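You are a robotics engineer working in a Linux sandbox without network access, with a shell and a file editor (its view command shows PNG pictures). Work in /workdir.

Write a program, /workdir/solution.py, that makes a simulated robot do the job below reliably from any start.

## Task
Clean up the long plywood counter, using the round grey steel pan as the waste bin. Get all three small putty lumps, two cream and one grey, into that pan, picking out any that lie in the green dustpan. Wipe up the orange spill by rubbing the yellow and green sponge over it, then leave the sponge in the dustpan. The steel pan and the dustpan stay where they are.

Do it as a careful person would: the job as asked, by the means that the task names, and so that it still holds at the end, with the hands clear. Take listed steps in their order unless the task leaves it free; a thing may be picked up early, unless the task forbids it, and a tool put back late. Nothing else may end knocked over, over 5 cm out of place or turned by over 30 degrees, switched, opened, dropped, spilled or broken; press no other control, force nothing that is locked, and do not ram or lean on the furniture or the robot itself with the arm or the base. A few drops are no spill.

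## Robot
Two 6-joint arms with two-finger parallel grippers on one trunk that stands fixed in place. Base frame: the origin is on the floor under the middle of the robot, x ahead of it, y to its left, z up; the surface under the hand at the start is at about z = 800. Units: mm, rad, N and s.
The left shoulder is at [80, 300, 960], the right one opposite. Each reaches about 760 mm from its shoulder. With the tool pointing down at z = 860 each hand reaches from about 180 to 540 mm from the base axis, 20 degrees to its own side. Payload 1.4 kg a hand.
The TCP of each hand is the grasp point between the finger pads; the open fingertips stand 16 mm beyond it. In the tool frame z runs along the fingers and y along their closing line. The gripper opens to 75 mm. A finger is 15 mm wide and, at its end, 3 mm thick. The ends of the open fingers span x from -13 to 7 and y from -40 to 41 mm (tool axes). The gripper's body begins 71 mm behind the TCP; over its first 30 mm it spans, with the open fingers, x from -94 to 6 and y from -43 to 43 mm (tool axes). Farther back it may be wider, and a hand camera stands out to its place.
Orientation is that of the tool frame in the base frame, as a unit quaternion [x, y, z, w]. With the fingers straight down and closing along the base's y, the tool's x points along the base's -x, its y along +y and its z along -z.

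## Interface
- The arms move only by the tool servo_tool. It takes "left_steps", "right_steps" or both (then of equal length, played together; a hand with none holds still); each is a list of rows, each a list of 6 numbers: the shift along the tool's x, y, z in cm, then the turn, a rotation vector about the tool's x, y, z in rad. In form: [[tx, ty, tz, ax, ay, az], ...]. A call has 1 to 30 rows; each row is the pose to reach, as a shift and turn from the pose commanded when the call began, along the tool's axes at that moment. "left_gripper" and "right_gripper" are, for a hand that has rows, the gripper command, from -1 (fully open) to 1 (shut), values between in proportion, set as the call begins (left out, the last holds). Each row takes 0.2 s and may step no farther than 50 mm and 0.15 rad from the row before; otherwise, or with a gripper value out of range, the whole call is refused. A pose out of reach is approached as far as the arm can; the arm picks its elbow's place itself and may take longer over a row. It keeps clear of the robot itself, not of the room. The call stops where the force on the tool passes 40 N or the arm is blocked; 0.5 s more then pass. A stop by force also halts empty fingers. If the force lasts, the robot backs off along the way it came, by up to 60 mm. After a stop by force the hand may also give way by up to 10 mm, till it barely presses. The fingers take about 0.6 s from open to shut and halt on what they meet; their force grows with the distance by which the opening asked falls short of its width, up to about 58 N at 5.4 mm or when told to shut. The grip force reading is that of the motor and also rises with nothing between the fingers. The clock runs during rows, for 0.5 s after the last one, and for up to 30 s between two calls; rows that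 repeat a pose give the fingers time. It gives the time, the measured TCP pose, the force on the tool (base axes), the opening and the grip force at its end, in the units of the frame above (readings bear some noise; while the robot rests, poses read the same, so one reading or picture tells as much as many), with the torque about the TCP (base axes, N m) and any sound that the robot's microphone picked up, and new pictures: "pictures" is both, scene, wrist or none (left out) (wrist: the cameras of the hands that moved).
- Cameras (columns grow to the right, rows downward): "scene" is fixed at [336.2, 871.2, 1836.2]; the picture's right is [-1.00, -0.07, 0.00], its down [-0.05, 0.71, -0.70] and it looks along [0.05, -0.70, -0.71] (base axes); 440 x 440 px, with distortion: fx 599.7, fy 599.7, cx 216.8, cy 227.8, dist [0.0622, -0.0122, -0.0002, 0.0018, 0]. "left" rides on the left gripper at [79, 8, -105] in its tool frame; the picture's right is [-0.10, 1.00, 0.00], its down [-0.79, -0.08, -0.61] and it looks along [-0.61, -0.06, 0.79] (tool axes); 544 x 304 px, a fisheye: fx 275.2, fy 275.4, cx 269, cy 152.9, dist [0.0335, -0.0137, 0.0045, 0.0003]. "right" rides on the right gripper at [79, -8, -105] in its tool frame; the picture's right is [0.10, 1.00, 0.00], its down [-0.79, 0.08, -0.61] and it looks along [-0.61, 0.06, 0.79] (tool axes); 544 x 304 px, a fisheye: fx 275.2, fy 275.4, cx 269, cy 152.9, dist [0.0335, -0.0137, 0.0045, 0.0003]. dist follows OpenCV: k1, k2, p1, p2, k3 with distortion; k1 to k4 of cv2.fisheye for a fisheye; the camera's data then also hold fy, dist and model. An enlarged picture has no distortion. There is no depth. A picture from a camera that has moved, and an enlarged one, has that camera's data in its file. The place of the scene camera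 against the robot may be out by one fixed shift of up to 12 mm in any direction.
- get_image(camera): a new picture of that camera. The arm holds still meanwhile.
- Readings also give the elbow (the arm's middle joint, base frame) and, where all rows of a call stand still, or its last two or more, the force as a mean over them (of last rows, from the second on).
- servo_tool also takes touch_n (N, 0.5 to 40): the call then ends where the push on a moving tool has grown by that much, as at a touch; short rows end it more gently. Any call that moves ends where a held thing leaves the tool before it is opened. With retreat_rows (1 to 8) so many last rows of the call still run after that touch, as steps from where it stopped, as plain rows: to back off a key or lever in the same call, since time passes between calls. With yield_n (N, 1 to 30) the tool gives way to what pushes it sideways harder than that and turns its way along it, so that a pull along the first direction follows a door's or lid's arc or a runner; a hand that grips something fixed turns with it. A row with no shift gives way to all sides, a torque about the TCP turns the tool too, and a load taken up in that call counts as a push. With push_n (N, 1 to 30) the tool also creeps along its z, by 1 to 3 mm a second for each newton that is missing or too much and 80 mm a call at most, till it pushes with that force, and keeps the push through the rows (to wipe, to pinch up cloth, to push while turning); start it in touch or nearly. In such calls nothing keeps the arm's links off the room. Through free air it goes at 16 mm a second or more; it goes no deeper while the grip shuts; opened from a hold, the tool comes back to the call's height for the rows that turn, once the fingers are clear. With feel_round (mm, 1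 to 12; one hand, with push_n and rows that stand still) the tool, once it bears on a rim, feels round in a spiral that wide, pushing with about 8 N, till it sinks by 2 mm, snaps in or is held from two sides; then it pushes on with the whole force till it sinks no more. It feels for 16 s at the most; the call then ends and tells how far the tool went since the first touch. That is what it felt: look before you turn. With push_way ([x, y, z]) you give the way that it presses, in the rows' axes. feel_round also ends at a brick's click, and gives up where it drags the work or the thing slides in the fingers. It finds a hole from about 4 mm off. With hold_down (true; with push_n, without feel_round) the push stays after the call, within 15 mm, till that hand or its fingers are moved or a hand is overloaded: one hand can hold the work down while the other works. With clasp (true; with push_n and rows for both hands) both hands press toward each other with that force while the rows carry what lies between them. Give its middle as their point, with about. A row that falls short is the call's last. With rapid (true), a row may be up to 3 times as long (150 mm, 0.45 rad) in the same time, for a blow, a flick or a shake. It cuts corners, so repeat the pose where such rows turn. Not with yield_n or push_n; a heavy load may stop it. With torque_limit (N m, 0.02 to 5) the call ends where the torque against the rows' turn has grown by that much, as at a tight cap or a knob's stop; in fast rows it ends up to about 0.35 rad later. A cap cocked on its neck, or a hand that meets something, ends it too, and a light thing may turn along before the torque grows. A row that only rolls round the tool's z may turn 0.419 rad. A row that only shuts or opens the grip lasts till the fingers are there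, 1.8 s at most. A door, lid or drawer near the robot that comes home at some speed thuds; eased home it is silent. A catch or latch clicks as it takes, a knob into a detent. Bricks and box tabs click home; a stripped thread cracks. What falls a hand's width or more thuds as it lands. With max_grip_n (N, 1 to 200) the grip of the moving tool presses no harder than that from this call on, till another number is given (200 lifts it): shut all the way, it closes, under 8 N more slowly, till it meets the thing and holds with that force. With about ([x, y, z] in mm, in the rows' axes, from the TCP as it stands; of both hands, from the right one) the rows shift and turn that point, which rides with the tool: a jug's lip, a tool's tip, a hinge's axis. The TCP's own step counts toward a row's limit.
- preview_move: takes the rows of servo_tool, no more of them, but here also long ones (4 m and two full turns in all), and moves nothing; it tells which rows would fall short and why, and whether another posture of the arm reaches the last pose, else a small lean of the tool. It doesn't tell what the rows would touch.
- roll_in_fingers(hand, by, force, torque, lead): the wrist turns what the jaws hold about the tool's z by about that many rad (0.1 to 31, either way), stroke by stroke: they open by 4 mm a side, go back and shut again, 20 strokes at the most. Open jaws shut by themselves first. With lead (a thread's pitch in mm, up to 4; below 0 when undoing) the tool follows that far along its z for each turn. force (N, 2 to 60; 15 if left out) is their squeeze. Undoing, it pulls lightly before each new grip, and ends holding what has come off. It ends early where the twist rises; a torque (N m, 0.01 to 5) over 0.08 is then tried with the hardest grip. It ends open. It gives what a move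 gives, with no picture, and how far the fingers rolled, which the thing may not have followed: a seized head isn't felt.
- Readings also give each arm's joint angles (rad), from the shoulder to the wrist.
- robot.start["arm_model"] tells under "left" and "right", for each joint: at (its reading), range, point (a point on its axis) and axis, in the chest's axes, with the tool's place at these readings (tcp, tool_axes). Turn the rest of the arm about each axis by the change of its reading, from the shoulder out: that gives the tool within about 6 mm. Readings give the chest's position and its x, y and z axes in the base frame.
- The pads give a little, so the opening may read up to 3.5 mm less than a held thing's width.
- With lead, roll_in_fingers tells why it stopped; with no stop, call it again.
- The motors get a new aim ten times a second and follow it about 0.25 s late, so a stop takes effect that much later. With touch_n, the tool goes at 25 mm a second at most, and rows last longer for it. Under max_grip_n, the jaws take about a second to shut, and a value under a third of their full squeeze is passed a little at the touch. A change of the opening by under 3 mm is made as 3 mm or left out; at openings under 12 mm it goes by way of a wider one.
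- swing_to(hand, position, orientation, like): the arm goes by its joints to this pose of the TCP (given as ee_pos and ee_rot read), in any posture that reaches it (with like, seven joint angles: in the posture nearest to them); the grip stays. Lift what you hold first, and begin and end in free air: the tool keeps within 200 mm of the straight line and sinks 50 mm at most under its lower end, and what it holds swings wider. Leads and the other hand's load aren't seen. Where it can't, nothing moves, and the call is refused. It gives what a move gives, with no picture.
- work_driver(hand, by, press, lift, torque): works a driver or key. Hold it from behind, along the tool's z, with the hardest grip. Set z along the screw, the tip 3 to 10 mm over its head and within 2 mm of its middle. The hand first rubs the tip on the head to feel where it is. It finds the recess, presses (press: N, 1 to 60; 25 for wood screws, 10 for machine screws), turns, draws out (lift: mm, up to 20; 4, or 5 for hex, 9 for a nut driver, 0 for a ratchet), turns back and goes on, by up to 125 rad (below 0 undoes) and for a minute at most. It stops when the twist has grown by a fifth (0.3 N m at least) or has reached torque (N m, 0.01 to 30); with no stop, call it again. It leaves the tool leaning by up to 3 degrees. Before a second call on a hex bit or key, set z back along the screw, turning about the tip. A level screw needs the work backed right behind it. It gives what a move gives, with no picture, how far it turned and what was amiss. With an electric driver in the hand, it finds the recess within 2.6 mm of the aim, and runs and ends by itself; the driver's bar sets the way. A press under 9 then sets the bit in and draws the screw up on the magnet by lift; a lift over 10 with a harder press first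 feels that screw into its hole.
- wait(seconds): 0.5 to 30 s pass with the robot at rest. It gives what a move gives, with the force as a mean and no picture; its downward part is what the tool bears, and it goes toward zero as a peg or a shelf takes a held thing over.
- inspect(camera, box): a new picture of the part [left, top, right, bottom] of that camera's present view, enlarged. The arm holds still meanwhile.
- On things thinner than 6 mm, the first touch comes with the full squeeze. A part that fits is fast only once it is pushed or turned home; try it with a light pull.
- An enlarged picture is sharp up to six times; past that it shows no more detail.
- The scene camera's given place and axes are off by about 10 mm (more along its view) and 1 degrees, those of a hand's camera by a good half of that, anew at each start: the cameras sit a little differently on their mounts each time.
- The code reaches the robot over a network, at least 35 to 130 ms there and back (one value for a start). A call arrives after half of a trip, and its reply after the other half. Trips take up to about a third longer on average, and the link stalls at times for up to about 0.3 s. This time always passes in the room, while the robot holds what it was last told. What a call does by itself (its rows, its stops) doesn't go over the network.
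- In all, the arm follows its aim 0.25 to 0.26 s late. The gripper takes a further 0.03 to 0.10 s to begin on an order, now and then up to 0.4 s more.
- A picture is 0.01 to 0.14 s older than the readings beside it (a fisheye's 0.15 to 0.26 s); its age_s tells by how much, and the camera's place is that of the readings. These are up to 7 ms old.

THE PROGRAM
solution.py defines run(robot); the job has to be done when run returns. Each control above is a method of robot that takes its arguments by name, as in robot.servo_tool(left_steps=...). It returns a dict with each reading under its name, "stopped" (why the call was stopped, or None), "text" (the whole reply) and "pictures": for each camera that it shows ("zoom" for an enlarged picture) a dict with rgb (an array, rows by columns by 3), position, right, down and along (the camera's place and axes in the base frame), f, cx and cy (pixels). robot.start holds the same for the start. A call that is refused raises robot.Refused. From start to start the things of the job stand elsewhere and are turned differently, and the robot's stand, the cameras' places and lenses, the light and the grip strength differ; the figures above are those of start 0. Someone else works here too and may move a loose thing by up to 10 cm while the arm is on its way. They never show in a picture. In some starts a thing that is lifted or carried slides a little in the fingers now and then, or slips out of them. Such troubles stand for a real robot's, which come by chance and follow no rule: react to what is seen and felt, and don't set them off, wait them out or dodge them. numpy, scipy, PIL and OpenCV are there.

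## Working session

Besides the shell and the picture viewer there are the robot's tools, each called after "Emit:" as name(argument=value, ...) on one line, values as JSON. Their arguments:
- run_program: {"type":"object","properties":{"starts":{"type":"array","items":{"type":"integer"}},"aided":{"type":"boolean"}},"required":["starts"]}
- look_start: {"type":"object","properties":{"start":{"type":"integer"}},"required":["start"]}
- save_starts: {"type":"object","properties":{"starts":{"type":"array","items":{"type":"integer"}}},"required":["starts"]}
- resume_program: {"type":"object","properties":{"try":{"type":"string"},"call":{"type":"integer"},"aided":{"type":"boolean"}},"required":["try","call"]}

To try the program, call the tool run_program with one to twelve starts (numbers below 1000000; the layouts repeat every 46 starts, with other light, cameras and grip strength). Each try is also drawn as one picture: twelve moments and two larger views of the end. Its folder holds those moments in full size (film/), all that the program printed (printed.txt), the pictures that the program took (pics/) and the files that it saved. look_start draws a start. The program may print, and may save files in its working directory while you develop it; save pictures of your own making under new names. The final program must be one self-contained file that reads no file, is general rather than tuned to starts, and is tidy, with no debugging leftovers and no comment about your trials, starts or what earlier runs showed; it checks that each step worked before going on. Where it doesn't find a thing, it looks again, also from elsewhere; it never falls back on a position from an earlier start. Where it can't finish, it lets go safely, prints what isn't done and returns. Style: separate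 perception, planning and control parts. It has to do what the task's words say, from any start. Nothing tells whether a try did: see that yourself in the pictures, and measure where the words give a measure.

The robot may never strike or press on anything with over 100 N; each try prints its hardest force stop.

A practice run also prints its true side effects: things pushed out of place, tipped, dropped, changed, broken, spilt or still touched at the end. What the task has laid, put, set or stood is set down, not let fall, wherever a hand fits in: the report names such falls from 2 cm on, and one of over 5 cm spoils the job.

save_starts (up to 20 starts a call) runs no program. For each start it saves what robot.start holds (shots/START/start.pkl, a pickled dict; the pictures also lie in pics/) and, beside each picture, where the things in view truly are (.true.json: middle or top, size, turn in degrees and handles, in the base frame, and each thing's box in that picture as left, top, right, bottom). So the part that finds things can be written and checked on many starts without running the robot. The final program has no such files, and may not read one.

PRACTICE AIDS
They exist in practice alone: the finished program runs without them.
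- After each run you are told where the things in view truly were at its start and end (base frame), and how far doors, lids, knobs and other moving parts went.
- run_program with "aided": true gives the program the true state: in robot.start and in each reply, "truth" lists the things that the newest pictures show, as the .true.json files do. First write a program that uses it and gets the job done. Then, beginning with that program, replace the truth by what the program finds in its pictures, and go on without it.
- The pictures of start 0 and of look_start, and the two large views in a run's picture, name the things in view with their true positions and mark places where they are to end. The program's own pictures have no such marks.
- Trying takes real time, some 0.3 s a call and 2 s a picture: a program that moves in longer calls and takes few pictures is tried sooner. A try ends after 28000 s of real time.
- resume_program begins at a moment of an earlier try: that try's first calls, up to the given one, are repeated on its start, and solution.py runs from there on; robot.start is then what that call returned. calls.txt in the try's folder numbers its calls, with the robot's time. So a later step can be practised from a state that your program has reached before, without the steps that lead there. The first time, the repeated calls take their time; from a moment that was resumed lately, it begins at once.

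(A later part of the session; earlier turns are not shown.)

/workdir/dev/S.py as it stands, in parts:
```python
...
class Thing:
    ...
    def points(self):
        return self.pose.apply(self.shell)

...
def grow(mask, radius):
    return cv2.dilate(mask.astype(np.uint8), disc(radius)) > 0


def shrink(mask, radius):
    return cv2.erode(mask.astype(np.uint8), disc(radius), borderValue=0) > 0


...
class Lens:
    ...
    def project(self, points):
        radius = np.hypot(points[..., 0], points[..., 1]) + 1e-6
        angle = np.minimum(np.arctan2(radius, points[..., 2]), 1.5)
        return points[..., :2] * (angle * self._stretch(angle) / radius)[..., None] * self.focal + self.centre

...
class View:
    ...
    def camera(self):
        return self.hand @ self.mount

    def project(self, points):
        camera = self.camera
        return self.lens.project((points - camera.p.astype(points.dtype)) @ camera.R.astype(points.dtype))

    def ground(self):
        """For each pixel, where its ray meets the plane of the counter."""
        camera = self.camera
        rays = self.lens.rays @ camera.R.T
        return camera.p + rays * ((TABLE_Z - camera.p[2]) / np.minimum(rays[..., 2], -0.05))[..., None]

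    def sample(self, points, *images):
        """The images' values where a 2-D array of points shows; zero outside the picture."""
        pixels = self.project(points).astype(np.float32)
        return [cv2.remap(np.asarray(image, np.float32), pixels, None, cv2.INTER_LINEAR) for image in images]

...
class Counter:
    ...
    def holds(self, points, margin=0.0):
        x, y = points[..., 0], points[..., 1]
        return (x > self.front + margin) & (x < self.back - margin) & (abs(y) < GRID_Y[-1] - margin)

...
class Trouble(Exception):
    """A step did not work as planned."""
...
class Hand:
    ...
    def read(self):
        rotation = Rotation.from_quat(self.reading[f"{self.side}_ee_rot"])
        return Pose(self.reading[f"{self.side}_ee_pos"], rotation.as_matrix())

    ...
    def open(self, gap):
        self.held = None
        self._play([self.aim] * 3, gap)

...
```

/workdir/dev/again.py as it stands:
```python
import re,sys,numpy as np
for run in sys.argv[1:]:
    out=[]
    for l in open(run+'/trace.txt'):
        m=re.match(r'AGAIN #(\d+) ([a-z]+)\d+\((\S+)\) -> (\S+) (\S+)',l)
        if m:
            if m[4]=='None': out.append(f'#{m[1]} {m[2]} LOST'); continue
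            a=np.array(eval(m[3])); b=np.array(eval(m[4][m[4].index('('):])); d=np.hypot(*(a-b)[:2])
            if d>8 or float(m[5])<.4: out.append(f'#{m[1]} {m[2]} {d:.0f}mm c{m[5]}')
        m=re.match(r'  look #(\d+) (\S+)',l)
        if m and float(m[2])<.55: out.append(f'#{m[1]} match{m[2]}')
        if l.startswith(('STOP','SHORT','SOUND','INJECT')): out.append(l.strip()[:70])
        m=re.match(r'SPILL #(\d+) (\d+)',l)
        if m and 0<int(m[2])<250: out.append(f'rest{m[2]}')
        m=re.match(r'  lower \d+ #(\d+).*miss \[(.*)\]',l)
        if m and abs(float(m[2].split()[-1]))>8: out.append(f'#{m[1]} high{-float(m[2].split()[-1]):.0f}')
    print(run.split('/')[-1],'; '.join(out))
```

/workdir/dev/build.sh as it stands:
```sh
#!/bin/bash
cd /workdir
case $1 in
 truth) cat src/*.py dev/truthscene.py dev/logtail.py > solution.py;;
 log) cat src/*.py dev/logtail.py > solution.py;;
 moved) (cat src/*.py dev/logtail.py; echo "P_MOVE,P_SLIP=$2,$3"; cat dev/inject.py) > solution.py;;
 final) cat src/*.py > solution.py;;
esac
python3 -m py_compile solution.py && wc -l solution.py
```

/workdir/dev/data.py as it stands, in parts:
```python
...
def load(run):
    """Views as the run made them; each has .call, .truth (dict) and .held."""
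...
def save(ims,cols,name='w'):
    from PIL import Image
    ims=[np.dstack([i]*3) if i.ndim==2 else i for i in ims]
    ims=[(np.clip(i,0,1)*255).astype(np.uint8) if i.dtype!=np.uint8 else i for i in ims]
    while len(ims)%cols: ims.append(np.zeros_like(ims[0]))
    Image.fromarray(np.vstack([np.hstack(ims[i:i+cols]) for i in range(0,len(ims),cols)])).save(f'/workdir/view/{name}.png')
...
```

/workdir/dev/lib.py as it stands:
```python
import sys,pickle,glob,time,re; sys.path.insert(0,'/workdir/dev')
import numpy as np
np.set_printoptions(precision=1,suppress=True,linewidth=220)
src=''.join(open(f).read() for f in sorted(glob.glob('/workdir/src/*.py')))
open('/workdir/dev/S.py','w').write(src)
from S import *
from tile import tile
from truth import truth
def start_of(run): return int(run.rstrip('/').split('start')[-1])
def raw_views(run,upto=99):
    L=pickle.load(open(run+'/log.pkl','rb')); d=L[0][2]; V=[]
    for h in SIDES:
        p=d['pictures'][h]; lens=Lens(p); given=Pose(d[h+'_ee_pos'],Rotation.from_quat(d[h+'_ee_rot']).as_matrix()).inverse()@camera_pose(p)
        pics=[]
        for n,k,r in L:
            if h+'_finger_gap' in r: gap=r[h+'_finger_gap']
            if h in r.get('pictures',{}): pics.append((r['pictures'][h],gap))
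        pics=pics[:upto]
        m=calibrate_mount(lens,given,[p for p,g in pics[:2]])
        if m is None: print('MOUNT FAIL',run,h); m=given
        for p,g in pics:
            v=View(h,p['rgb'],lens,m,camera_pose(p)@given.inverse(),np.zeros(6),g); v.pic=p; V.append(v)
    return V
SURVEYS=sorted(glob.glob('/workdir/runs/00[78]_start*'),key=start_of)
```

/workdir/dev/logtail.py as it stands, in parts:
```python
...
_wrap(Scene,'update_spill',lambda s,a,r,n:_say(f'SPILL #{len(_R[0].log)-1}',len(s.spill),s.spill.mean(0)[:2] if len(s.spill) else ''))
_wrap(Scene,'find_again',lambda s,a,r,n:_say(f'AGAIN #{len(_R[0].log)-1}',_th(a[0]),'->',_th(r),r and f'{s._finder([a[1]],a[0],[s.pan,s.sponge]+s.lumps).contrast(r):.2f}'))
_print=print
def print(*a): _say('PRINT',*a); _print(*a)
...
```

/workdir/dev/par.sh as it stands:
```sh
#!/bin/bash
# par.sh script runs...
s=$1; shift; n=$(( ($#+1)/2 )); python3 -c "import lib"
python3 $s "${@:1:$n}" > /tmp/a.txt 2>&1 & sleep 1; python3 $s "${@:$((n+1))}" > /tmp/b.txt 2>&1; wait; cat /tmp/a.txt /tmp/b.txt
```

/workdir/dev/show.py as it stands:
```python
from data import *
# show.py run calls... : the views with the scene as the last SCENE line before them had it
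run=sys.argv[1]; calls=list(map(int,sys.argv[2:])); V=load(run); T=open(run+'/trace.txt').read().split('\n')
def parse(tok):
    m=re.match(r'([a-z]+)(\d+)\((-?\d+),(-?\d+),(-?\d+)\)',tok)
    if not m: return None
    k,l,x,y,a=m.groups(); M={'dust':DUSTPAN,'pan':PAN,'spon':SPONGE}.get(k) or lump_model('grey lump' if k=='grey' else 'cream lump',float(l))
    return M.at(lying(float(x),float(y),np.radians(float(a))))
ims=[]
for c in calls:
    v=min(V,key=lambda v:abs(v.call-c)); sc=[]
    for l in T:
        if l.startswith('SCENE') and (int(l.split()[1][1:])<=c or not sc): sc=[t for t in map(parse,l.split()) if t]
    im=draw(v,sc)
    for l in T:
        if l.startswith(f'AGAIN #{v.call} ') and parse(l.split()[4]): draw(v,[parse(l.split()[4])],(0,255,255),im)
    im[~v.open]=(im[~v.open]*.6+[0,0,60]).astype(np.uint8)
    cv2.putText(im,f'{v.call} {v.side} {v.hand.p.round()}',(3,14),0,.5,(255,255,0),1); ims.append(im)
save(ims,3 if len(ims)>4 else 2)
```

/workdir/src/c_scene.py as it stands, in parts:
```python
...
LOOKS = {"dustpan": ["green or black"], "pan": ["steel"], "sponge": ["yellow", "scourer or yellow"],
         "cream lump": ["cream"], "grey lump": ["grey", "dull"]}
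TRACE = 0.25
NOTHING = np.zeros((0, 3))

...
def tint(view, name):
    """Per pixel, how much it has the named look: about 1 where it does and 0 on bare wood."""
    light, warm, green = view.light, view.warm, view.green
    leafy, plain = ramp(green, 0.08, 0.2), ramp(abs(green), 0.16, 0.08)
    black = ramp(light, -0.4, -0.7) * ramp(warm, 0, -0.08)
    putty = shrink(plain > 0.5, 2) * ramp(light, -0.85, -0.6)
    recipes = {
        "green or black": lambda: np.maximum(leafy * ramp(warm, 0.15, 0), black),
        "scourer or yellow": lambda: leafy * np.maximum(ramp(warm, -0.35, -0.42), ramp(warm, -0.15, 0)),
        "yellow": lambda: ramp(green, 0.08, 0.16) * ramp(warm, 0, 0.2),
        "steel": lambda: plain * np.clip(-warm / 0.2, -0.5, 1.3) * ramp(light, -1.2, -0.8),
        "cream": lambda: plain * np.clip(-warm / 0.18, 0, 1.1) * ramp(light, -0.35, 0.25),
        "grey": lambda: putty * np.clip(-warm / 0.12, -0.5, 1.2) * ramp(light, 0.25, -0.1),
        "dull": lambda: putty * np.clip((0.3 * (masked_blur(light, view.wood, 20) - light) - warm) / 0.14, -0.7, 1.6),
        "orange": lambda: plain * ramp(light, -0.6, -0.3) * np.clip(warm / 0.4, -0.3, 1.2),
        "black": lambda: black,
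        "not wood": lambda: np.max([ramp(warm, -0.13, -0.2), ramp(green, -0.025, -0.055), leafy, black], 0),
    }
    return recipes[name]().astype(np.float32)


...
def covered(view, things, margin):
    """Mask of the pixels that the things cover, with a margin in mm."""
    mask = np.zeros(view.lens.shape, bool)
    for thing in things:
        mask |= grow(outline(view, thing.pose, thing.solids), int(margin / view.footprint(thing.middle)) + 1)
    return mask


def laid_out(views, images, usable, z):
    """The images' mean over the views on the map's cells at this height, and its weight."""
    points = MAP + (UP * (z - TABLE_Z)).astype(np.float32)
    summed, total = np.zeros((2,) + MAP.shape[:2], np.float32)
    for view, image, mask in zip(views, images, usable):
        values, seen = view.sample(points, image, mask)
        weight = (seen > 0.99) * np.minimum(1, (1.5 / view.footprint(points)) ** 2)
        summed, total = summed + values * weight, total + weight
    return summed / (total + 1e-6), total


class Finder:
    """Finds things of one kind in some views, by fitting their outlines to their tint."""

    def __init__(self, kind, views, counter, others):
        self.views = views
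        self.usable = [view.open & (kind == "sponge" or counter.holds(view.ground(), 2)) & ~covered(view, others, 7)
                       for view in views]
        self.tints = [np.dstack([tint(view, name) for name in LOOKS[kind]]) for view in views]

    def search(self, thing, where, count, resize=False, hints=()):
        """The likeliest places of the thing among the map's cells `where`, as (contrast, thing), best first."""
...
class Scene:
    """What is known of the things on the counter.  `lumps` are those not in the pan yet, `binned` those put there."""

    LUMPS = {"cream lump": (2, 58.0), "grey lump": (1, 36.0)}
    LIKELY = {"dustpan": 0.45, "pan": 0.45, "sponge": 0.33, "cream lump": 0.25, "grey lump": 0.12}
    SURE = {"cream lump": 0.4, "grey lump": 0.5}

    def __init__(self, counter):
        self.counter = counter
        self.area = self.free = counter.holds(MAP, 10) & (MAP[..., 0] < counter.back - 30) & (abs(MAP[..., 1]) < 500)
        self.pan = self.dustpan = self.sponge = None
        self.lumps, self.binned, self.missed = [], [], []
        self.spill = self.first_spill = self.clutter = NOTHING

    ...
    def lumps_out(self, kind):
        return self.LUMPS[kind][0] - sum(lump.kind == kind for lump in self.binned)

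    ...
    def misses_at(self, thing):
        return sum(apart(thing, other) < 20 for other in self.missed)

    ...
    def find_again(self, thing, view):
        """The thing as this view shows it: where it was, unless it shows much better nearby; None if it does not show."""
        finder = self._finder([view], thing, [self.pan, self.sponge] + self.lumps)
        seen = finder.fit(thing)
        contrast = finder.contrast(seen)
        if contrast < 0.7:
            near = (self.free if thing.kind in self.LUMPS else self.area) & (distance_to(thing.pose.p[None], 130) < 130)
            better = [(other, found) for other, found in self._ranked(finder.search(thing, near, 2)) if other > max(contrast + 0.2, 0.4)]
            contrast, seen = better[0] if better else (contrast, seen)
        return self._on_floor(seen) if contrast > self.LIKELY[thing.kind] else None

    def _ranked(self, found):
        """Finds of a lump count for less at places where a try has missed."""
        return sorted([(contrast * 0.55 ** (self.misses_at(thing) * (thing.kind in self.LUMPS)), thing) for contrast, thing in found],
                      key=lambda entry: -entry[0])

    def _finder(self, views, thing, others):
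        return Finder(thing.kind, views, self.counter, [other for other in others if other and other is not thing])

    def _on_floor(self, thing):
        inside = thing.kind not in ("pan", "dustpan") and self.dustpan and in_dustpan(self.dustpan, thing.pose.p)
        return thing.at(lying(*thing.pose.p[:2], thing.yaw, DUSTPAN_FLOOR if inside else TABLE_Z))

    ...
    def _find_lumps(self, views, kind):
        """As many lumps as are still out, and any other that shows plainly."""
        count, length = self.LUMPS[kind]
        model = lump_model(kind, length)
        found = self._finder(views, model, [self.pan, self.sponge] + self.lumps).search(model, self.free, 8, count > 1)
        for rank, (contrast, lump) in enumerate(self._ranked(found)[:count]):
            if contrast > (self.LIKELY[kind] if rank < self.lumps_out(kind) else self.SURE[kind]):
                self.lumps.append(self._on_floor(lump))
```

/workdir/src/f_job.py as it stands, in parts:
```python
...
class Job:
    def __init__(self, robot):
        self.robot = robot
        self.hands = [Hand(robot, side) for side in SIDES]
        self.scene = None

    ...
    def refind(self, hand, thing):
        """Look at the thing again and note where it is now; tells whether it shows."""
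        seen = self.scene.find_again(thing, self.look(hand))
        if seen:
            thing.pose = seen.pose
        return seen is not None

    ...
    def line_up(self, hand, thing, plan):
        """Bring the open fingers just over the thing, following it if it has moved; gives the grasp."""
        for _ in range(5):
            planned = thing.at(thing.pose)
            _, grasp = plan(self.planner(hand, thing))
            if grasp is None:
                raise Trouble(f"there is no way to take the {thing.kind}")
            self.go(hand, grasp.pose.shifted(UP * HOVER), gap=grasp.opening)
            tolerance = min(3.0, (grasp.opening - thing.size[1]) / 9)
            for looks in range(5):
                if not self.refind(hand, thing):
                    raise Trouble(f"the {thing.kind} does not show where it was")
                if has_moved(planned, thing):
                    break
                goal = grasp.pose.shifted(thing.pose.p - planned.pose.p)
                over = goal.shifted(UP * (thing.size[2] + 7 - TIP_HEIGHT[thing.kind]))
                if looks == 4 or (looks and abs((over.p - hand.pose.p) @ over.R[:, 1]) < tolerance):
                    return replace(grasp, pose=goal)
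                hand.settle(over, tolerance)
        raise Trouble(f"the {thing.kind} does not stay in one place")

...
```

```bash
cd /workdir; python3 - <<'E'
p='src/c_scene.py'; s=open(p).read()
def rep(a,b):
    global s
    assert s.count(a)==1,(a,s.count(a)); s=s.replace(a,b)
rep('''         "cream lump": ["cream"], "grey lump": ["grey", "dull"]}
''','''         "cream lump": ["cream"], "grey lump": ["grey", "dull"]}
LOOKS_IN_SHADE = {**LOOKS, "cream lump": ["cream", "putty"]}
''')
rep('''        "grey": lambda: putty''','''        "putty": lambda: putty * np.clip(-warm / 0.12, -0.5, 2.0),
        "grey": lambda: putty''')
rep('''def laid_out(views''','''def hidden(view, points):
    """Mask of the pixels behind a dense cloud of points."""
    pixels = np.round(view.project(points)).astype(int)
    columns, rows = pixels[((pixels >= 0) & (pixels < view.lens.shape[::-1])).all(1)].T
    mask = np.zeros(view.lens.shape, bool)
    mask[rows, columns] = True
    return shrink(grow(mask, 6), 4)


def laid_out(views''')
rep('''    def __init__(self, kind, views, counter, others):
        self.views = views
        self.usable = [view.open & (kind == "sponge" or counter.holds(view.ground(), 2)) & ~covered(view, others, 7)
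                       for view in views]
        self.tints = [np.dstack([tint(view, name) for name in LOOKS[kind]]) for view in views]
''','''    def __init__(self, looks, views, usable):
        self.views, self.usable = views, usable
        self.tints = [np.dstack([tint(view, name) for name in looks]) for view in views]
''')
rep('''    def _finder(self, views, thing, others):
        return Finder(thing.kind, views, self.counter, [other for other in others if other and other is not thing])
''','''    def _finder(self, views, thing, others, looks=LOOKS):
        """A finder for the thing that leaves out what lies beside the counter and what other things hide."""
        others = [other for other in others if other and other is not thing]
        clutter = self.clutter if thing.kind in self.LUMPS else NOTHING
        usable = [view.open & (thing.kind == "sponge" or self.counter.holds(view.ground(), 2))
                  & ~covered(view, others, 7) & ~hidden(view, clutter) for view in views]
        return Finder(looks[thing.kind], views, usable)
''')
rep('''        finder = self._finder([view], thing, [self.pan, self.sponge] + self.lumps)
''','''        finder = self._finder([view], thing, [self.pan, self.sponge] + self.lumps, LOOKS_IN_SHADE)
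''')
rep('''            better = [(other, found) for other, found in self._ranked(finder.search(thing, near, 2)) if other > max(contrast + 0.2, 0.4)]
            contrast, seen = better[0] if better else (contrast, seen)
''','''            best = max(finder.search(thing, near, 2), key=self._trust, default=None)
            if best and self._trust(best) > max(contrast + 0.2, 0.4):
                contrast, seen = best
''')
rep('''    def _ranked(self, found):
        """Finds of a lump count for less at places where a try has missed."""
        return sorted([(contrast * 0.55 ** (self.misses_at(thing) * (thing.kind in self.LUMPS)), thing) for contrast, thing in found],
                      key=lambda entry: -entry[0])
''','''    def _trust(self, find):
        """A find's contrast; that of a lump counts for less at a place where a try has missed."""
        contrast, thing = find
        return contrast * 0.55 ** (self.misses_at(thing) if thing.kind in self.LUMPS else 0)
''')
rep('''        for rank, (contrast, lump) in enumerate(self._ranked(found)[:count]):
            if contrast > (self.LIKELY[kind] if rank < self.lumps_out(kind) else self.SURE[kind]):
                self.lumps.append(self._on_floor(lump))''','''        likely = sorted((find for find in found if find[0] > self.LIKELY[kind]), key=self._trust, reverse=True)
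        self.lumps += [self._on_floor(find[1]) for rank, find in enumerate(likely[:count])
                       if rank < self.lumps_out(kind) or self._trust(find) > self.SURE[kind]]''')
open(p,'w').write(s)
p='src/f_job.py'; s=open(p).read()
rep('''                if not self.refind(hand, thing):
                    raise Trouble(f"the {thing.kind} does not show where it was")''','''                if not self.refind(hand, thing) and not self.scene.misses_at(thing):
                    raise Trouble(f"the {thing.kind} does not show where it was")''')
open(p,'w').write(s)
E
cd dev; (time ./par.sh t_scene.py $(cat /tmp/R) ../runs/016_start*) 2>&1 | cut -c1-230;  grep -E "SCENE|AGAIN|PRINT|SPILL|INJECT|OPEN|SQUEEZE" ../runs/019_start160/trace.txt | tail -42 | cut -c1-150
```

```text
  0  |c .96(1,-2,3) .84(-2,-2,-0) .13 |g .52(-2,2,18) .25[390,128] 333 [] ||  |p .84(-2,-1,0) .23 |c .15 |g .29[674,-76] 399 0
 12  |c .97(0,-2,-1) .93(-2,-2,2) .13 |g .79(-3,-1,11) .21 328 [] ||  |p .85(-2,-1,0) .22 |c .13 |g .20 396 0
  3  |c .97(2,-8,4) .67(-3,-2,5) .15 |g .37(-2,-5,10) .28[667,-2] 308 [] ||  |p .78(-3,-2,0) .21 |c .14 |g .30[856,-378] 399 0
 28  |c .97(1,-4,1) .92(-2,-4,-5) .19 |g .74(-0,-0,15) .28[392,121] 326 [] ||  |p .80(0,-2,0) .22 |c .18 |g .27[599,-290] 397 0
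 34  |c .97(-1,-2,2) .78(-6,-4,-2) .14 |g .65(-7,-4,7) .30[388,125] 309 [] ||  |p .88(-6,-1,0) -.02 |c .14 |g .28[389,129] 402 0
 32  |c .98(0,-2,-0) .71(-4,-3,0) .15 |g .85(-4,-2,10) .26[394,-228] 328 [] ||  |p .83(-4,-1,0) .27 |c .18 |g .25[394,-227] 398 0
  1  |c .98(0,0,3) .93(-3,-2,4) .16 |g .27(-5,-2,1) .26[398,-231] 325 [] ||  |p .84(-4,0,0) .23 |c .17 |g .23 403 0
 15  |c .86(-4,-3,-2) .78(0,-9,3) .13 |g .36(-4,4,16) .20 312 [] ||  |p .80(-2,-3,0) .19 |c .14 |g .25 417 0
 19  |c .96(0,-2,1) .46(-5,-4,11) .16 |g .80(-5,-5,6) .36[392,122] 304 [] ||  |p .82(-2,-1,0) |c .18 |g .23 396 0
  2  |c .97(0,-2,3) .85(-2,-3,1) .17 |g .37(-2,-5,7) .25 335 [] ||  |p .87(-2,-2,0) .21 |c .17 |g .27[392,128] 402 0
 22  |c .97(2,-1,2) .81(-5,-3,-5) .14 |g .56(-4,-4,11) .24 323 [] ||  |p .78(-2,1,0) .23 |c .29[685,12] |g .20 399 0
 39  |c .97(1,-1,1) .81(-5,-3,-3) .12 |g .51(-4,-2,16) .28[394,-228] 331 [] ||  |p .82(-3,-0,0) .23 |c .14 |g .24 402 0
  7  |c .90(-1,-3,4) .86(-4,-4,-1) .14 |g .51(-2,-2,17) .24 321 [] ||  |p .76(-3,-0,0) .19 |c .14 |g .28[392,-345] 405 0
  9  |c .90(-7,0,2) .83(-4,-2,-3) .16 |g .40(-0,-1,7) .26[687,51] 320 [] ||  |p .82(-6,1,0) .22 |c .16 |g .25[342,288] 395 0
Traceback (most recent call last):
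  File "/workdir/dev/t_scene.py", line 23, in <module>
    V=load(run); sc=Scene(counter_of(run,V)); sc.update(V[:14]); line=report(sc,V[:14],'cg'); u=sc.unseen()
                                                                      ~~~~~~^^^^^^^^^^^^^^^^
  File "/workdir/dev/t_scene.py", line 11, in report
    T={k:true_thing(V[-1].truth,k) for k in KEYS}; off=T['dustpan'].pose.p-[500,-270,800]; line=''
         ~~~~~~~~~~^^^^^^^^^^^^^^^
  File "/workdir/dev/data.py", line 30, in true_thing
    t=T[k]; c=t['centre']
      ~^^^
KeyError: 'dustpan'

real	5m14.686s
user	7m36.401s
sys	0m1.657s
AGAIN #120 pan138(656,-62,0) -> pan138(654,-59,0) 0.63
OPEN #133 t283 l [647.8 -54.9 837.9] lag [ 1.3  1.2 -0.4] gap 40.2
AGAIN #139 crea66(552,-322,90) -> crea66(550,-322,91) 0.78
AGAIN #142 crea66(550,-322,91) -> crea66(551,-322,89) 0.73
SQUEEZE #146 t314 r [ 552.2 -321.   821.8] lag [-2.3 -0.1 -6.6] gap 37.3 21.0
AGAIN #150 pan138(654,-59,0) -> pan138(654,-62,0) 0.89
OPEN #161 t342 r [656.9 -65.2 851.9] lag [ -2.7   1.9 -12.2] gap 51.3
SPILL #201 394 [462.9   9. ]
SCENE #201 dust219(553,-320,0) pan138(656,-62,0) spon90(426,-119,-90) binned 3 spill 394 clutter 5342 []
AGAIN #204 spon90(426,-119,-90) -> spon90(429,-122,-92) 0.89
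AGAIN #208 spon90(429,-122,-92) -> spon90(429,-123,-90) 0.89
AGAIN #212 spon90(429,-123,-90) -> spon90(429,-124,-90) 0.88
SQUEEZE #216 t463 r [ 429.  -128.2  826.2] lag [-1.  -0.1 -2.7] gap 37.1 9.3
INJECT slip sponge [472.0, 18.2, 895.5]
PRINT Setback: the right arm stopped: the held thing left the tool
SPILL #273 0 
SCENE #273 dust219(552,-320,0) pan138(656,-61,0) spon90(481,25,-147) binned 3 spill 0 clutter 5312 []
AGAIN #276 spon90(481,25,-147) -> spon90(480,25,-149) 0.86
AGAIN #279 spon90(480,25,-149) -> spon90(480,25,-148) 0.89
SQUEEZE #284 t632 r [477.9  23.6 825.5] lag [-1.5 -2.1 -6. ] gap 36.5 9.5
AGAIN #288 dust219(552,-320,0) -> dust219(552,-318,0) 0.83
INJECT slip sponge [469.4, -243.3, 916.2]
PRINT Setback: the right arm stopped: the held thing left the tool
SPILL #329 0 
SCENE #329 dust219(552,-320,-0) pan138(656,-61,0) spon90(480,-238,95) binned 3 spill 0 clutter 5346 []
AGAIN #332 spon90(480,-238,95) -> spon90(498,-238,106) 0.75
PRINT Setback: there is no way to take the sponge
SPILL #372 0 
SCENE #372 dust219(552,-318,0) pan138(656,-62,0) spon90(478,-237,95) binned 3 spill 0 clutter 5359 []
AGAIN #375 spon90(478,-237,95) -> spon90(468,-238,84) 0.64
AGAIN #379 spon90(468,-238,84) -> spon90(494,-233,148) 0.71
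PRINT Setback: there is no way to take the sponge
SPILL #419 0 
SCENE #419 dust219(552,-318,-0) pan138(655,-61,0) spon90(478,-237,94) binned 3 spill 0 clutter 5336 []
AGAIN #422 spon90(478,-237,94) -> spon90(470,-238,89) 0.60
AGAIN #426 spon90(470,-238,89) -> spon90(469,-238,86) 0.67
SQUEEZE #432 t984 r [ 479.3 -235.1  858.7] lag [-14.7  -1.2 -14.3] gap 21.5 11.0
AGAIN #436 dust219(552,-318,-0) -> dust219(544,-312,3) 0.83
OPEN #448 t1008 r [ 546.1 -300.   876.7] lag [ -2.6  -0.4 -12.2] gap 75.0
SPILL #488 0 
SCENE #488 dust219(542,-317,3) pan138(656,-62,0) spon90(575,-272,169) binned 3 spill 0 clutter 5371 []
PRINT Done.
```

View /workdir/runs/019_start160/film.png

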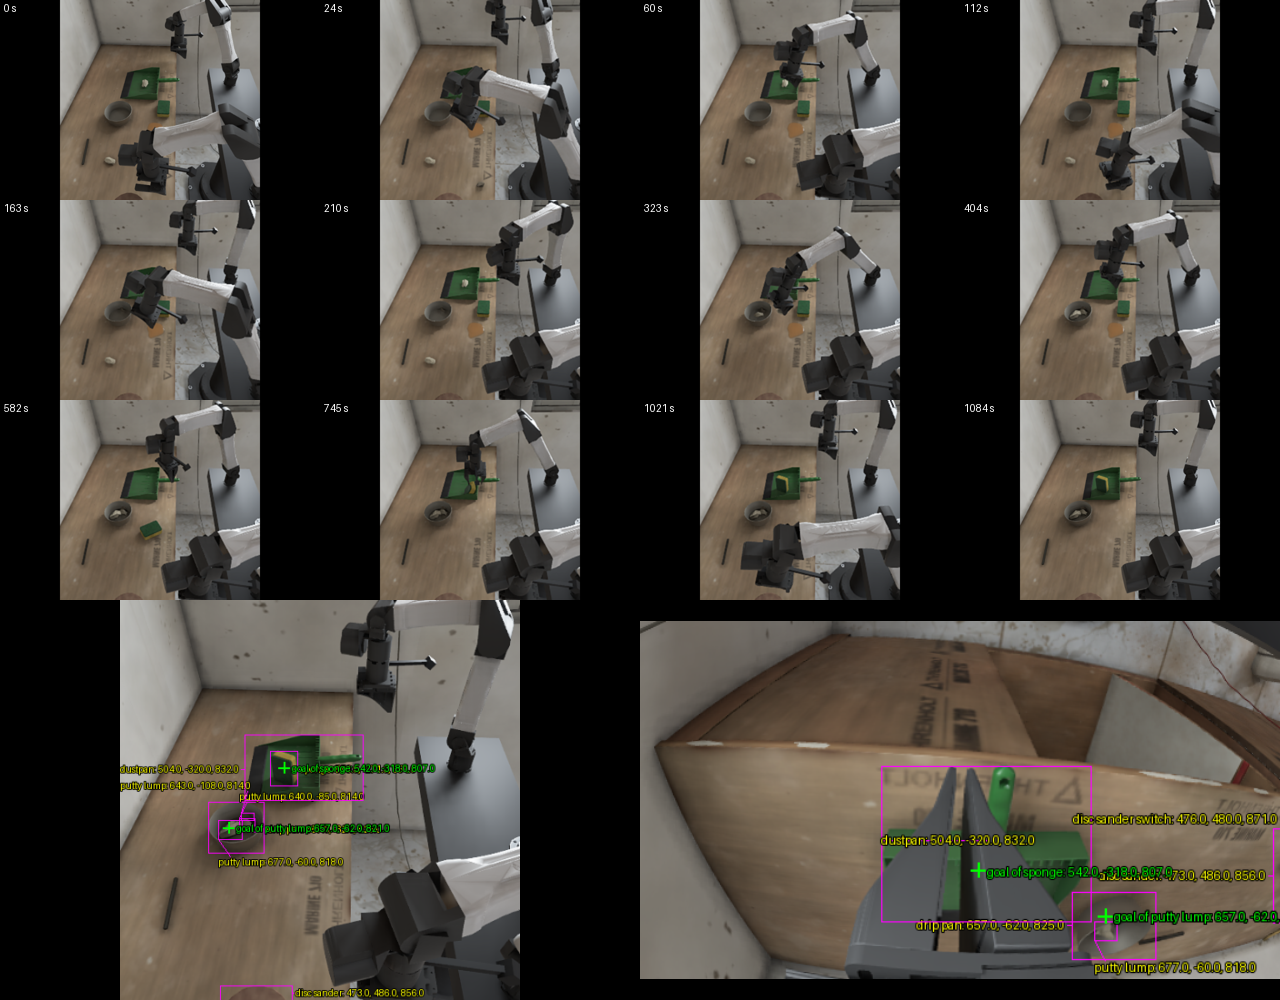

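```bash
cd /workdir; sed -i 's/s._finder(\[a\[1\]\],a\[0\],\[s.pan,s.sponge\]+s.lumps)/s._finder([a[1]],a[0],[s.pan,s.sponge]+s.lumps,LOOKS_IN_SHADE)/' dev/logtail.py; dev/build.sh log
```

```text
1616 solution.py
```

Emit:
run_program(starts=[209,184,185,186,187,188,189,190,191,192,193,194])

```text
start 209: the simulator could not run this start; take another

start 184: the simulator could not run this start; take another

start 185: the simulator could not run this start; take another

start 186: the simulator could not run this start; take another

start 187: the simulator could not run this start; take another

start 188: the simulator could not run this start; take another

start 189: the simulator could not run this start; take another

start 190: the simulator could not run this start; take another

start 191: the simulator could not run this start; take another

start 192: the simulator could not run this start; take another

start 193: the simulator could not run this start; take another

start 194: the simulator could not run this start; take another
```

```bash
cd /workdir; ls runs | tail -5; df -h /workdir /tmp | tail -2; du -sh runs; free -m | head -2; ps aux --sort=-%cpu | head -5 | cut -c1-150; python3 -c "import solution; print('import ok')"
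```

```text
020_start191
020_start192
020_start193
020_start194
020_start209
/dev/vda        252G  4.0G   78G   5% /
/dev/vda        252G  4.0G   78G   5% /
2.4G	runs
               total        used        free      shared  buff/cache   available
Mem:            3987         287        3788          13          71        3699
USER       PID %CPU %MEM    VSZ   RSS TTY      STAT START   TIME COMMAND
root        48  1.2  0.0      0     0 ?        S    06:01   7:39 [kswapd0]
root         1  0.3  0.3  65576 13496 ?        S<Ll 06:01   2:15 /process_api --firecracker-init --addr 0.0.0.0:2024 --max-ws-buffer-size 32768 --bloc
root        47  0.1  0.0      0     0 ?        I<   06:01   0:42 [kworker/1:1H-kblockd]
import ok
```

Emit:
run_program(starts=[255])

```text
start 255: the program ran to its end; ended at 630 s after 306 calls; force stops 0; side effects: none; picture: runs/021_start255/film.png
truly, at the start (base frame, mm): putty lump middle [550.0, -220.0, 818.0], turned -90.0 degrees; drip pan middle [671.0, 30.0, 825.0], turned 154.0 degrees; putty lump middle [433.0, 241.0, 810.0], turned -58.0 degrees; putty lump middle [469.0, 365.0, 807.0], turned -151.0 degrees; sponge middle [395.0, -11.0, 816.0]; dustpan middle [512.0, -220.0, 832.0], turned 0.0 degrees; disc sander switch middle [476.0, 580.0, 871.0], slid to -0.0 (shut 0.0, open 12.0); disc sander middle [473.0, 586.0, 856.0], turned -58.0 degrees; masonry bit middle [770.0, 249.0, 805.0], turned -82.0 degrees
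truly, at the end (base frame, mm): putty lump middle [664.0, 61.0, 816.0], turned -149.0 degrees; drip pan middle [671.0, 30.0, 825.0], turned 154.0 degrees; putty lump middle [676.0, 19.0, 814.0], turned -25.0 degrees; putty lump middle [702.0, 30.0, 811.0], turned 136.0 degrees; sponge middle [568.0, -220.0, 820.0]; dustpan middle [512.0, -220.0, 832.0], turned 0.0 degrees; disc sander switch middle [476.0, 580.0, 871.0], slid to -0.0 (shut 0.0, open 12.0); disc sander middle [473.0, 586.0, 856.0], turned -58.0 degrees
truly, parts that move: disc sander switch slides from 0 (shut) to 12 (open) mm: -0 at the start, -0 to -0 on the way, -0 at the end
Setback: the cream lump does not show where it was
Done.
```

```bash
cd /workdir; rm -rf runs/020_start*; python3 - <<'E'
p='src/c_scene.py'; s=open(p).read()
def rep(a,b):
    global s
    assert s.count(a)==1,(a,s.count(a)); s=s.replace(a,b)
rep('''    SURE = {''','''    LIKELY_IN_SHADE = {**LIKELY, "cream lump": 0.14}
    SURE = {''')
rep('''        return self._on_floor(seen) if contrast > self.LIKELY[thing.kind] else None''','''        return self._on_floor(seen) if contrast > self.LIKELY_IN_SHADE[thing.kind] else None''')
open(p,'w').write(s)
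E
dev/build.sh log
```

```text
1617 solution.py
```

Emit:
run_program(starts=[230,231,232,233,234])

```text
start 230: the program ran to its end; ended at 548 s after 264 calls; force stops 0; side effects: none; picture: runs/022_start230/film.png
truly, at the start (base frame, mm): putty lump middle [550.0, -270.0, 818.0], turned -90.0 degrees; drip pan middle [617.0, 20.0, 825.0], turned 158.0 degrees; putty lump middle [484.0, 295.0, 810.0], turned 60.0 degrees; putty lump middle [394.0, 182.0, 807.0], turned -145.0 degrees; sponge middle [397.0, -42.0, 816.0]; dustpan middle [512.0, -270.0, 832.0], turned 0.0 degrees; disc sander switch middle [476.0, 530.0, 871.0], slid to -0.0 (shut 0.0, open 12.0); disc sander middle [473.0, 536.0, 856.0], turned -58.0 degrees; masonry bit middle [770.0, 199.0, 805.0], turned -82.0 degrees
truly, at the end (base frame, mm): putty lump middle [639.0, 6.0, 818.0], turned -4.0 degrees; drip pan middle [617.0, 20.0, 825.0], turned 158.0 degrees; putty lump middle [635.0, 58.0, 814.0], turned -20.0 degrees; putty lump middle [654.0, 31.0, 811.0], turned 175.0 degrees; sponge middle [576.0, -268.0, 820.0]; dustpan middle [516.0, -270.0, 832.0], turned 0.0 degrees; disc sander switch middle [476.0, 530.0, 871.0], slid to -0.0 (shut 0.0, open 12.0); disc sander middle [473.0, 536.0, 856.0], turned -58.0 degrees
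truly, parts that move: disc sander switch slides from 0 (shut) to 12 (open) mm: -0 at the start, -0 to -0 on the way, -0 at the end
Done.

start 231: the program ran to its end; ended at 704 s after 322 calls; force stops 0; side effects: none; picture: runs/022_start231/film.png
truly, at the start (base frame, mm): putty lump middle [500.0, -270.0, 818.0], turned -90.0 degrees; drip pan middle [631.0, -29.0, 825.0], turned -41.0 degrees; putty lump middle [568.0, 174.0, 810.0], turned 95.0 degrees; putty lump middle [413.0, 212.0, 807.0], turned 48.0 degrees; sponge middle [363.0, -62.0, 816.0]; dustpan middle [462.0, -270.0, 832.0], turned 0.0 degrees; disc sander switch middle [426.0, 530.0, 871.0], slid to -0.0 (shut 0.0, open 12.0); disc sander middle [423.0, 536.0, 856.0], turned -58.0 degrees; masonry bit middle [720.0, 199.0, 805.0], turned -82.0 degrees
truly, at the end (base frame, mm): putty lump middle [648.0, -33.0, 820.0], turned 18.0 degrees; drip pan middle [632.0, -28.0, 825.0], turned -41.0 degrees; putty lump middle [596.0, -23.0, 814.0], turned 91.0 degrees; sponge middle [506.0, -270.0, 820.0]; dustpan middle [462.0, -270.0, 832.0], turned 0.0 degrees; disc sander switch middle [426.0, 530.0, 871.0], slid to -0.0 (shut 0.0, open 12.0); disc sander middle [423.0, 536.0, 856.0], turned -58.0 degrees; socket box plug middle [180.0, -717.0, 1220.0], turned -180.0 degrees
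truly, parts that move: disc sander switch slides from 0 (shut) to 12 (open) mm: -0 at the start, -0 to -0 on the way, -0 at the end
Setback: the fingers missed the grey lump
Done.

start 232: the program ran to its end; ended at 555 s after 260 calls; force stops 0; side effects: none; picture: runs/022_start232/film.png
truly, at the start (base frame, mm): putty lump middle [500.0, -270.0, 818.0], turned -90.0 degrees; drip pan middle [571.0, -12.0, 825.0], turned 79.0 degrees; putty lump middle [508.0, 283.0, 810.0], turned 36.0 degrees; putty lump middle [372.0, 161.0, 807.0], turned -37.0 degrees; sponge middle [416.0, -57.0, 816.0]; dustpan middle [462.0, -270.0, 832.0], turned 0.0 degrees; disc sander switch middle [426.0, 530.0, 871.0], slid to -0.0 (shut 0.0, open 12.0); disc sander middle [423.0, 536.0, 856.0], turned -58.0 degrees; masonry bit middle [720.0, 199.0, 805.0], turned -82.0 degrees
truly, at the end (base frame, mm): putty lump middle [582.0, -6.0, 826.0], turned 51.0 degrees; drip pan middle [571.0, -12.0, 825.0], turned 79.0 degrees; putty lump middle [543.0, -14.0, 817.0], turned -63.0 degrees; sponge middle [519.0, -314.0, 820.0]; dustpan middle [462.0, -270.0, 832.0], turned 0.0 degrees; disc sander switch middle [426.0, 530.0, 871.0], slid to -0.0 (shut 0.0, open 12.0); disc sander middle [423.0, 536.0, 856.0], turned -58.0 degrees
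truly, parts that move: disc sander switch slides from 0 (shut) to 12 (open) mm: -0 at the start, -0 to -0 on the way, -0 at the end
Done.

start 233: the program ran to its end; ended at 548 s after 260 calls; force stops 0; side effects: none; picture: runs/022_start233/film.png
truly, at the start (base frame, mm): putty lump middle [500.0, -320.0, 818.0], turned -90.0 degrees; drip pan middle [592.0, -34.0, 825.0], turned -44.0 degrees; putty lump middle [437.0, 159.0, 810.0], turned 83.0 degrees; putty lump middle [341.0, 97.0, 807.0], turned -44.0 degrees; sponge middle [416.0, -110.0, 816.0]; dustpan middle [462.0, -320.0, 832.0], turned 0.0 degrees; disc sander switch middle [426.0, 480.0, 871.0], slid to -0.0 (shut 0.0, open 12.0); disc sander middle [423.0, 486.0, 856.0], turned -58.0 degrees; masonry bit middle [720.0, 149.0, 805.0], turned -82.0 degrees
truly, at the end (base frame, mm): putty lump middle [617.0, -19.0, 826.0], turned 85.0 degrees; drip pan middle [593.0, -34.0, 825.0], turned -45.0 degrees; putty lump middle [588.0, -36.0, 814.0], turned 165.0 degrees; putty lump middle [612.0, -57.0, 811.0], turned -170.0 degrees; sponge middle [516.0, -309.0, 820.0]; dustpan middle [462.0, -320.0, 832.0], turned 0.0 degrees; disc sander switch middle [426.0, 480.0, 871.0], slid to -0.0 (shut 0.0, open 12.0); disc sander middle [423.0, 486.0, 856.0], turned -58.0 degrees; chalk line reel middle [373.0, 745.0, 813.0], turned -80.0 degrees
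truly, parts that move: disc sander switch slides from 0 (shut) to 12 (open) mm: -0 at the start, -0 to -0 on the way, -0 at the end
Done.

start 234: the program ran to its end; ended at 561 s after 272 calls; force stops 0; side effects: none; picture: runs/022_start234/film.png
truly, at the start (base frame, mm): putty lump middle [500.0, -270.0, 818.0], turned -90.0 degrees; drip pan middle [566.0, 49.0, 825.0], turned -7.0 degrees; putty lump middle [466.0, 177.0, 810.0], turned 161.0 degrees; putty lump middle [450.0, 283.0, 807.0], turned 166.0 degrees; sponge middle [431.0, -79.0, 816.0]; dustpan middle [462.0, -270.0, 832.0], turned 0.0 degrees; disc sander switch middle [426.0, 530.0, 871.0], slid to -0.0 (shut 0.0, open 12.0); disc sander middle [423.0, 536.0, 856.0], turned -58.0 degrees; masonry bit middle [720.0, 199.0, 805.0], turned -82.0 degrees
truly, at the end (base frame, mm): putty lump middle [553.0, 38.0, 825.0], turned -152.0 degrees; drip pan middle [566.0, 49.0, 825.0], turned -7.0 degrees; putty lump middle [591.0, 32.0, 814.0], turned 176.0 degrees; putty lump middle [566.0, 61.0, 811.0], turned 160.0 degrees; sponge middle [517.0, -269.0, 820.0]; dustpan middle [462.0, -270.0, 832.0], turned 0.0 degrees; disc sander switch middle [426.0, 530.0, 871.0], slid to -0.0 (shut 0.0, open 12.0); disc sander middle [423.0, 536.0, 856.0], turned -58.0 degrees
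truly, parts that move: disc sander switch slides from 0 (shut) to 12 (open) mm: -0 at the start, -0 to -0 on the way, -0 at the end
Done.
```

```bash
cd /workdir; python3 dev/again.py runs/022_*; grep -E "SCENE|AGAIN|PRINT|OPEN|SQUEEZE|lower" runs/022_start231/trace.txt | head -24 | cut -c1-170;  grep -E "AGAIN|PRINT|OPEN|SQUEEZE|lower|SCENE" runs/022_start232/trace.txt | tail -12 | cut -c1-170
cat > dev/endview.py <<'E'
from data import *
# the last survey's best views of the pan, the dustpan and the spill's place, enlarged
rows=[]
for run in sys.argv[1:]:
    V=load(run)[-12:]; T=open(run+'/trace.txt').read()
    sc=re.findall(r'SCENE \S+ dust219\((-?\d+),(-?\d+)\S+ pan138\((-?\d+),(-?\d+)',T)[-1]; sp=re.search(r'SPILL \S+ \d+ \[(.*?)\]',T)[1].split()
    for (x,y),half,z in (((sc[2],sc[3]),85,822),((sc[0],sc[1]),150,825),(sp,110,800)):
        a=np.linspace(half,-half,170); P=np.stack(np.meshgrid(float(x)+a,float(y)+a,[z],indexing='ij'),-1)[:,:,0].astype(np.float32)
        def q(v):
            s=v.camera.p-P[85,85]; return v.sample(P[40:130,40:130],v.open)[0].mean()**4*(s[2]/np.linalg.norm(s))**2
        v=max(V,key=q); im=np.dstack(v.sample(P,*np.moveaxis(v.rgb,-1,0))).astype(np.uint8).copy()
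        cv2.putText(im,str(start_of(run)),(2,12),0,.45,(255,255,0),1); rows.append(im)
save(rows,6)
E
cd dev; python3 endview.py ../runs/022_* ../runs/021_*
```

```text
022_start230 
022_start231 #48 grey 10mm c0.27; #52 grey 0mm c0.24; #105 grey 4mm c0.33; #109 grey 2mm c0.39; #120 match0.30; #151 match0.18; #191 high15
022_start232 #47 grey 1mm c0.33; #51 grey 4mm c0.15; #130 high11
022_start233 #48 grey 2mm c0.33; #52 grey 1mm c0.21; #88 crea 0mm c0.39; #133 high19
022_start234 #144 high9
SCENE #44 dust219(500,-272,0) pan138(631,-32,0) spon90(364,-64,133) crea66(500,-273,93) crea48(570,172,97) grey36(396,124,-136) binned 0 spill 333 clutter 6113 []
AGAIN #48 grey36(396,124,-136) -> grey36(394,114,-148) 0.27
AGAIN #52 grey36(394,114,-148) -> grey36(394,114,-142) 0.24
  lower 7 #59 t132 r [392.4 112.6 819.5] lag [ -3.8  -4.3 -16.2] gap 53.4 miss [-0.4 -0.5 -1.6]
SQUEEZE #60 t135 r [392.2 113.  819.3] lag [ -3.6  -4.7 -16. ] gap 0.0 1.6
OPEN #61 t137 r [404.1  99.8 820. ] lag [-15.5   8.5 -16.7] gap 52.9
PRINT Setback: the fingers missed the grey lump
SCENE #102 dust219(502,-272,0) pan138(630,-32,0) spon90(364,-64,134) crea66(500,-273,-89) crea48(570,171,-84) grey36(412,208,-152) binned 0 spill 404 clutter 6671 []
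AGAIN #105 grey36(412,208,-152) -> grey36(415,210,-137) 0.33
AGAIN #109 grey36(415,210,-137) -> grey36(416,208,-133) 0.39
  lower 3 #112 t256 l [415.8 208.3 817.4] lag [-3.3 -0.7 -7.7] gap 53.4 miss [-0.3  0.2 -0.9]
SQUEEZE #113 t259 l [415.  210.4 817.4] lag [-2.5 -2.8 -7.7] gap 18.4 21.6
AGAIN #117 pan138(630,-32,0) -> pan138(629,-32,0) 0.89
  lower 6 #130 t288 l [629.7 -31.2 832. ] lag [ 0.3  0.  -6.7] gap 17.5 miss [-1.4  0.1 -0.6]
OPEN #131 t289 l [630.  -32.1 830.5] lag [ 0.   0.9 -5.2] gap 31.5
AGAIN #135 crea48(570,171,-84) -> crea48(570,172,-80) 0.81
AGAIN #140 crea48(570,172,-80) -> crea48(570,174,-80) 0.68
  lower 3 #143 t314 l [568.7 177.8 819.1] lag [ 1.1  1.1 -6.4] gap 60.5 miss [ 1.4  0.2 -0.3]
SQUEEZE #144 t317 l [571.5 177.7 819. ] lag [-1.7  1.2 -6.3] gap 26.2 20.5
AGAIN #148 pan138(629,-32,0) -> pan138(629,-32,0) 0.89
  lower 4 #159 t344 l [625.7 -28.  835.6] lag [ 0.6  0.8 -4.4] gap 26.2 miss [0.2 1.7 0.7]
OPEN #160 t346 l [625.5 -27.7 835.1] lag [ 0.8  0.5 -3.9] gap 40.2
AGAIN #166 crea66(500,-273,-89) -> crea66(501,-270,-93) 1.03
AGAIN #170 crea66(501,-270,-93) -> crea66(500,-271,-92) 0.80
  lower 3 #130 t269 r [591.5  -1.3 845.1] lag [ -0.4   1.7 -11.8] gap 37.4 miss [ -3.5  -1.3 -11.1]
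OPEN #131 t270 r [591.1  -1.3 840.6] lag [-0.   1.7 -7.3] gap 51.5
SCENE #171 dust219(503,-270,0) pan138(571,-12,0) spon90(417,-57,-178) binned 3 spill 402 clutter 6096 []
AGAIN #174 spon90(417,-57,-178) -> spon90(416,-57,-177) 0.88
AGAIN #178 spon90(416,-57,-177) -> spon90(416,-58,-177) 0.88
  lower 3 #181 t384 r [412.2 -58.7 826. ] lag [ 0.3  0.4 -3.7] gap 74.9 miss [1.3 0.9 2.4]
SQUEEZE #182 t389 r [413.9 -58.3 826.5] lag [-1.4 -0.  -4.2] gap 36.0 9.0
AGAIN #205 dust219(503,-270,0) -> dust219(503,-272,2) 0.83
  lower 8 #219 t471 r [ 504.3 -274.4  830. ] lag [-2.9  0.8 -7.6] gap 32.8 miss [-0.8  0.   0.6]
OPEN #220 t473 r [ 504.1 -274.9  831. ] lag [-2.7  1.3 -8.6] gap 74.9
SCENE #260 dust219(502,-270,-0) pan138(572,-12,0) spon90(521,-314,-132) binned 3 spill 0 clutter 6064 []
PRINT Done.
```

View /workdir/view/w.png

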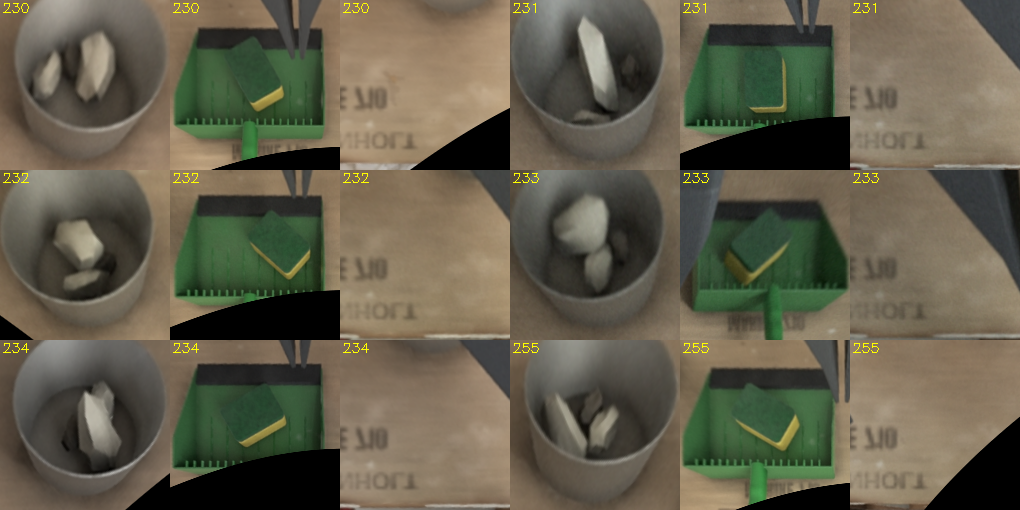

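```bash
cd /workdir/dev; python3 show.py ../runs/022_start232 47 51 205 208; cp ../view/w.png /tmp/a.png; python3 show.py ../runs/022_start233 48 52;  cp ../view/w.png /tmp/b.png; python3 show.py ../runs/022_start231 52 109; python3 -c "
from PIL import Image; import numpy as np
Image.fromarray(np.vstack([np.array(Image.open(f)) for f in ('/tmp/a.png','/tmp/b.png','../view/w.png')])).save('../view/w.png')"; awk '/AGAIN #205/,0' ../runs/022_start232/trace.txt | head -12 | cut -c1-170
```

```text
AGAIN #205 dust219(503,-270,0) -> dust219(503,-272,2) 0.83
travel #206 t456 r [ 502.6 -290.3  912.6] lag [ 0.5 -0.3  5.4] gap 32.4 err [-1.8 -1.1  0.4] [-1.3  2.5  0.9]
  look #208 0.80 [-2.5 -0.3 -0.9] [-1.4  2.4  1. ]
  settle 1 #209 t458 r [ 502.2 -287.8  899.6] lag [1.6 0.6 4.8] gap 32.4 miss [ 1.   0.7 -0.6]
  settle 2 #211 t461 r [ 503.9 -280.   870.4] lag [-0.7  1.5 -3.4] gap 32.4 miss [-0.6 -1.4 -1.8]
  lower 8 #219 t471 r [ 504.3 -274.4  830. ] lag [-2.9  0.8 -7.6] gap 32.8 miss [-0.8  0.   0.6]
OPEN #220 t473 r [ 504.1 -274.9  831. ] lag [-2.7  1.3 -8.6] gap 74.9
follow #221 t476 r [ 500.4 -291.2  921.6] lag [ 2.7 -1.5  7.8] gap 74.9 miss [ 2.7 -1.5  7.8]
travel #222 t482 r [ 272.  -379.6  999.9] lag [-2.  -0.4  0.1] gap 74.9 err [3.2 5.2 2.2] [-0.3  2.9  1. ]
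travel #223 t484 l [ 269.8  330.6 1000.1] lag [ 0.2 -0.6 -0.1] gap 4.3 err [ 6.  -0.9  6. ] [0.1 5.  0.7]
  look #225 0.88 [ 5.  -0.9  4.5] [-0.1  4.8  0.9]
travel #226 t488 l [457.4 359.8 991.3] lag [ 2.6  0.2 -1.3] gap 4.3 err [ 1.5 -3.4 -0.5] [-0.3  5.   0.8]
```

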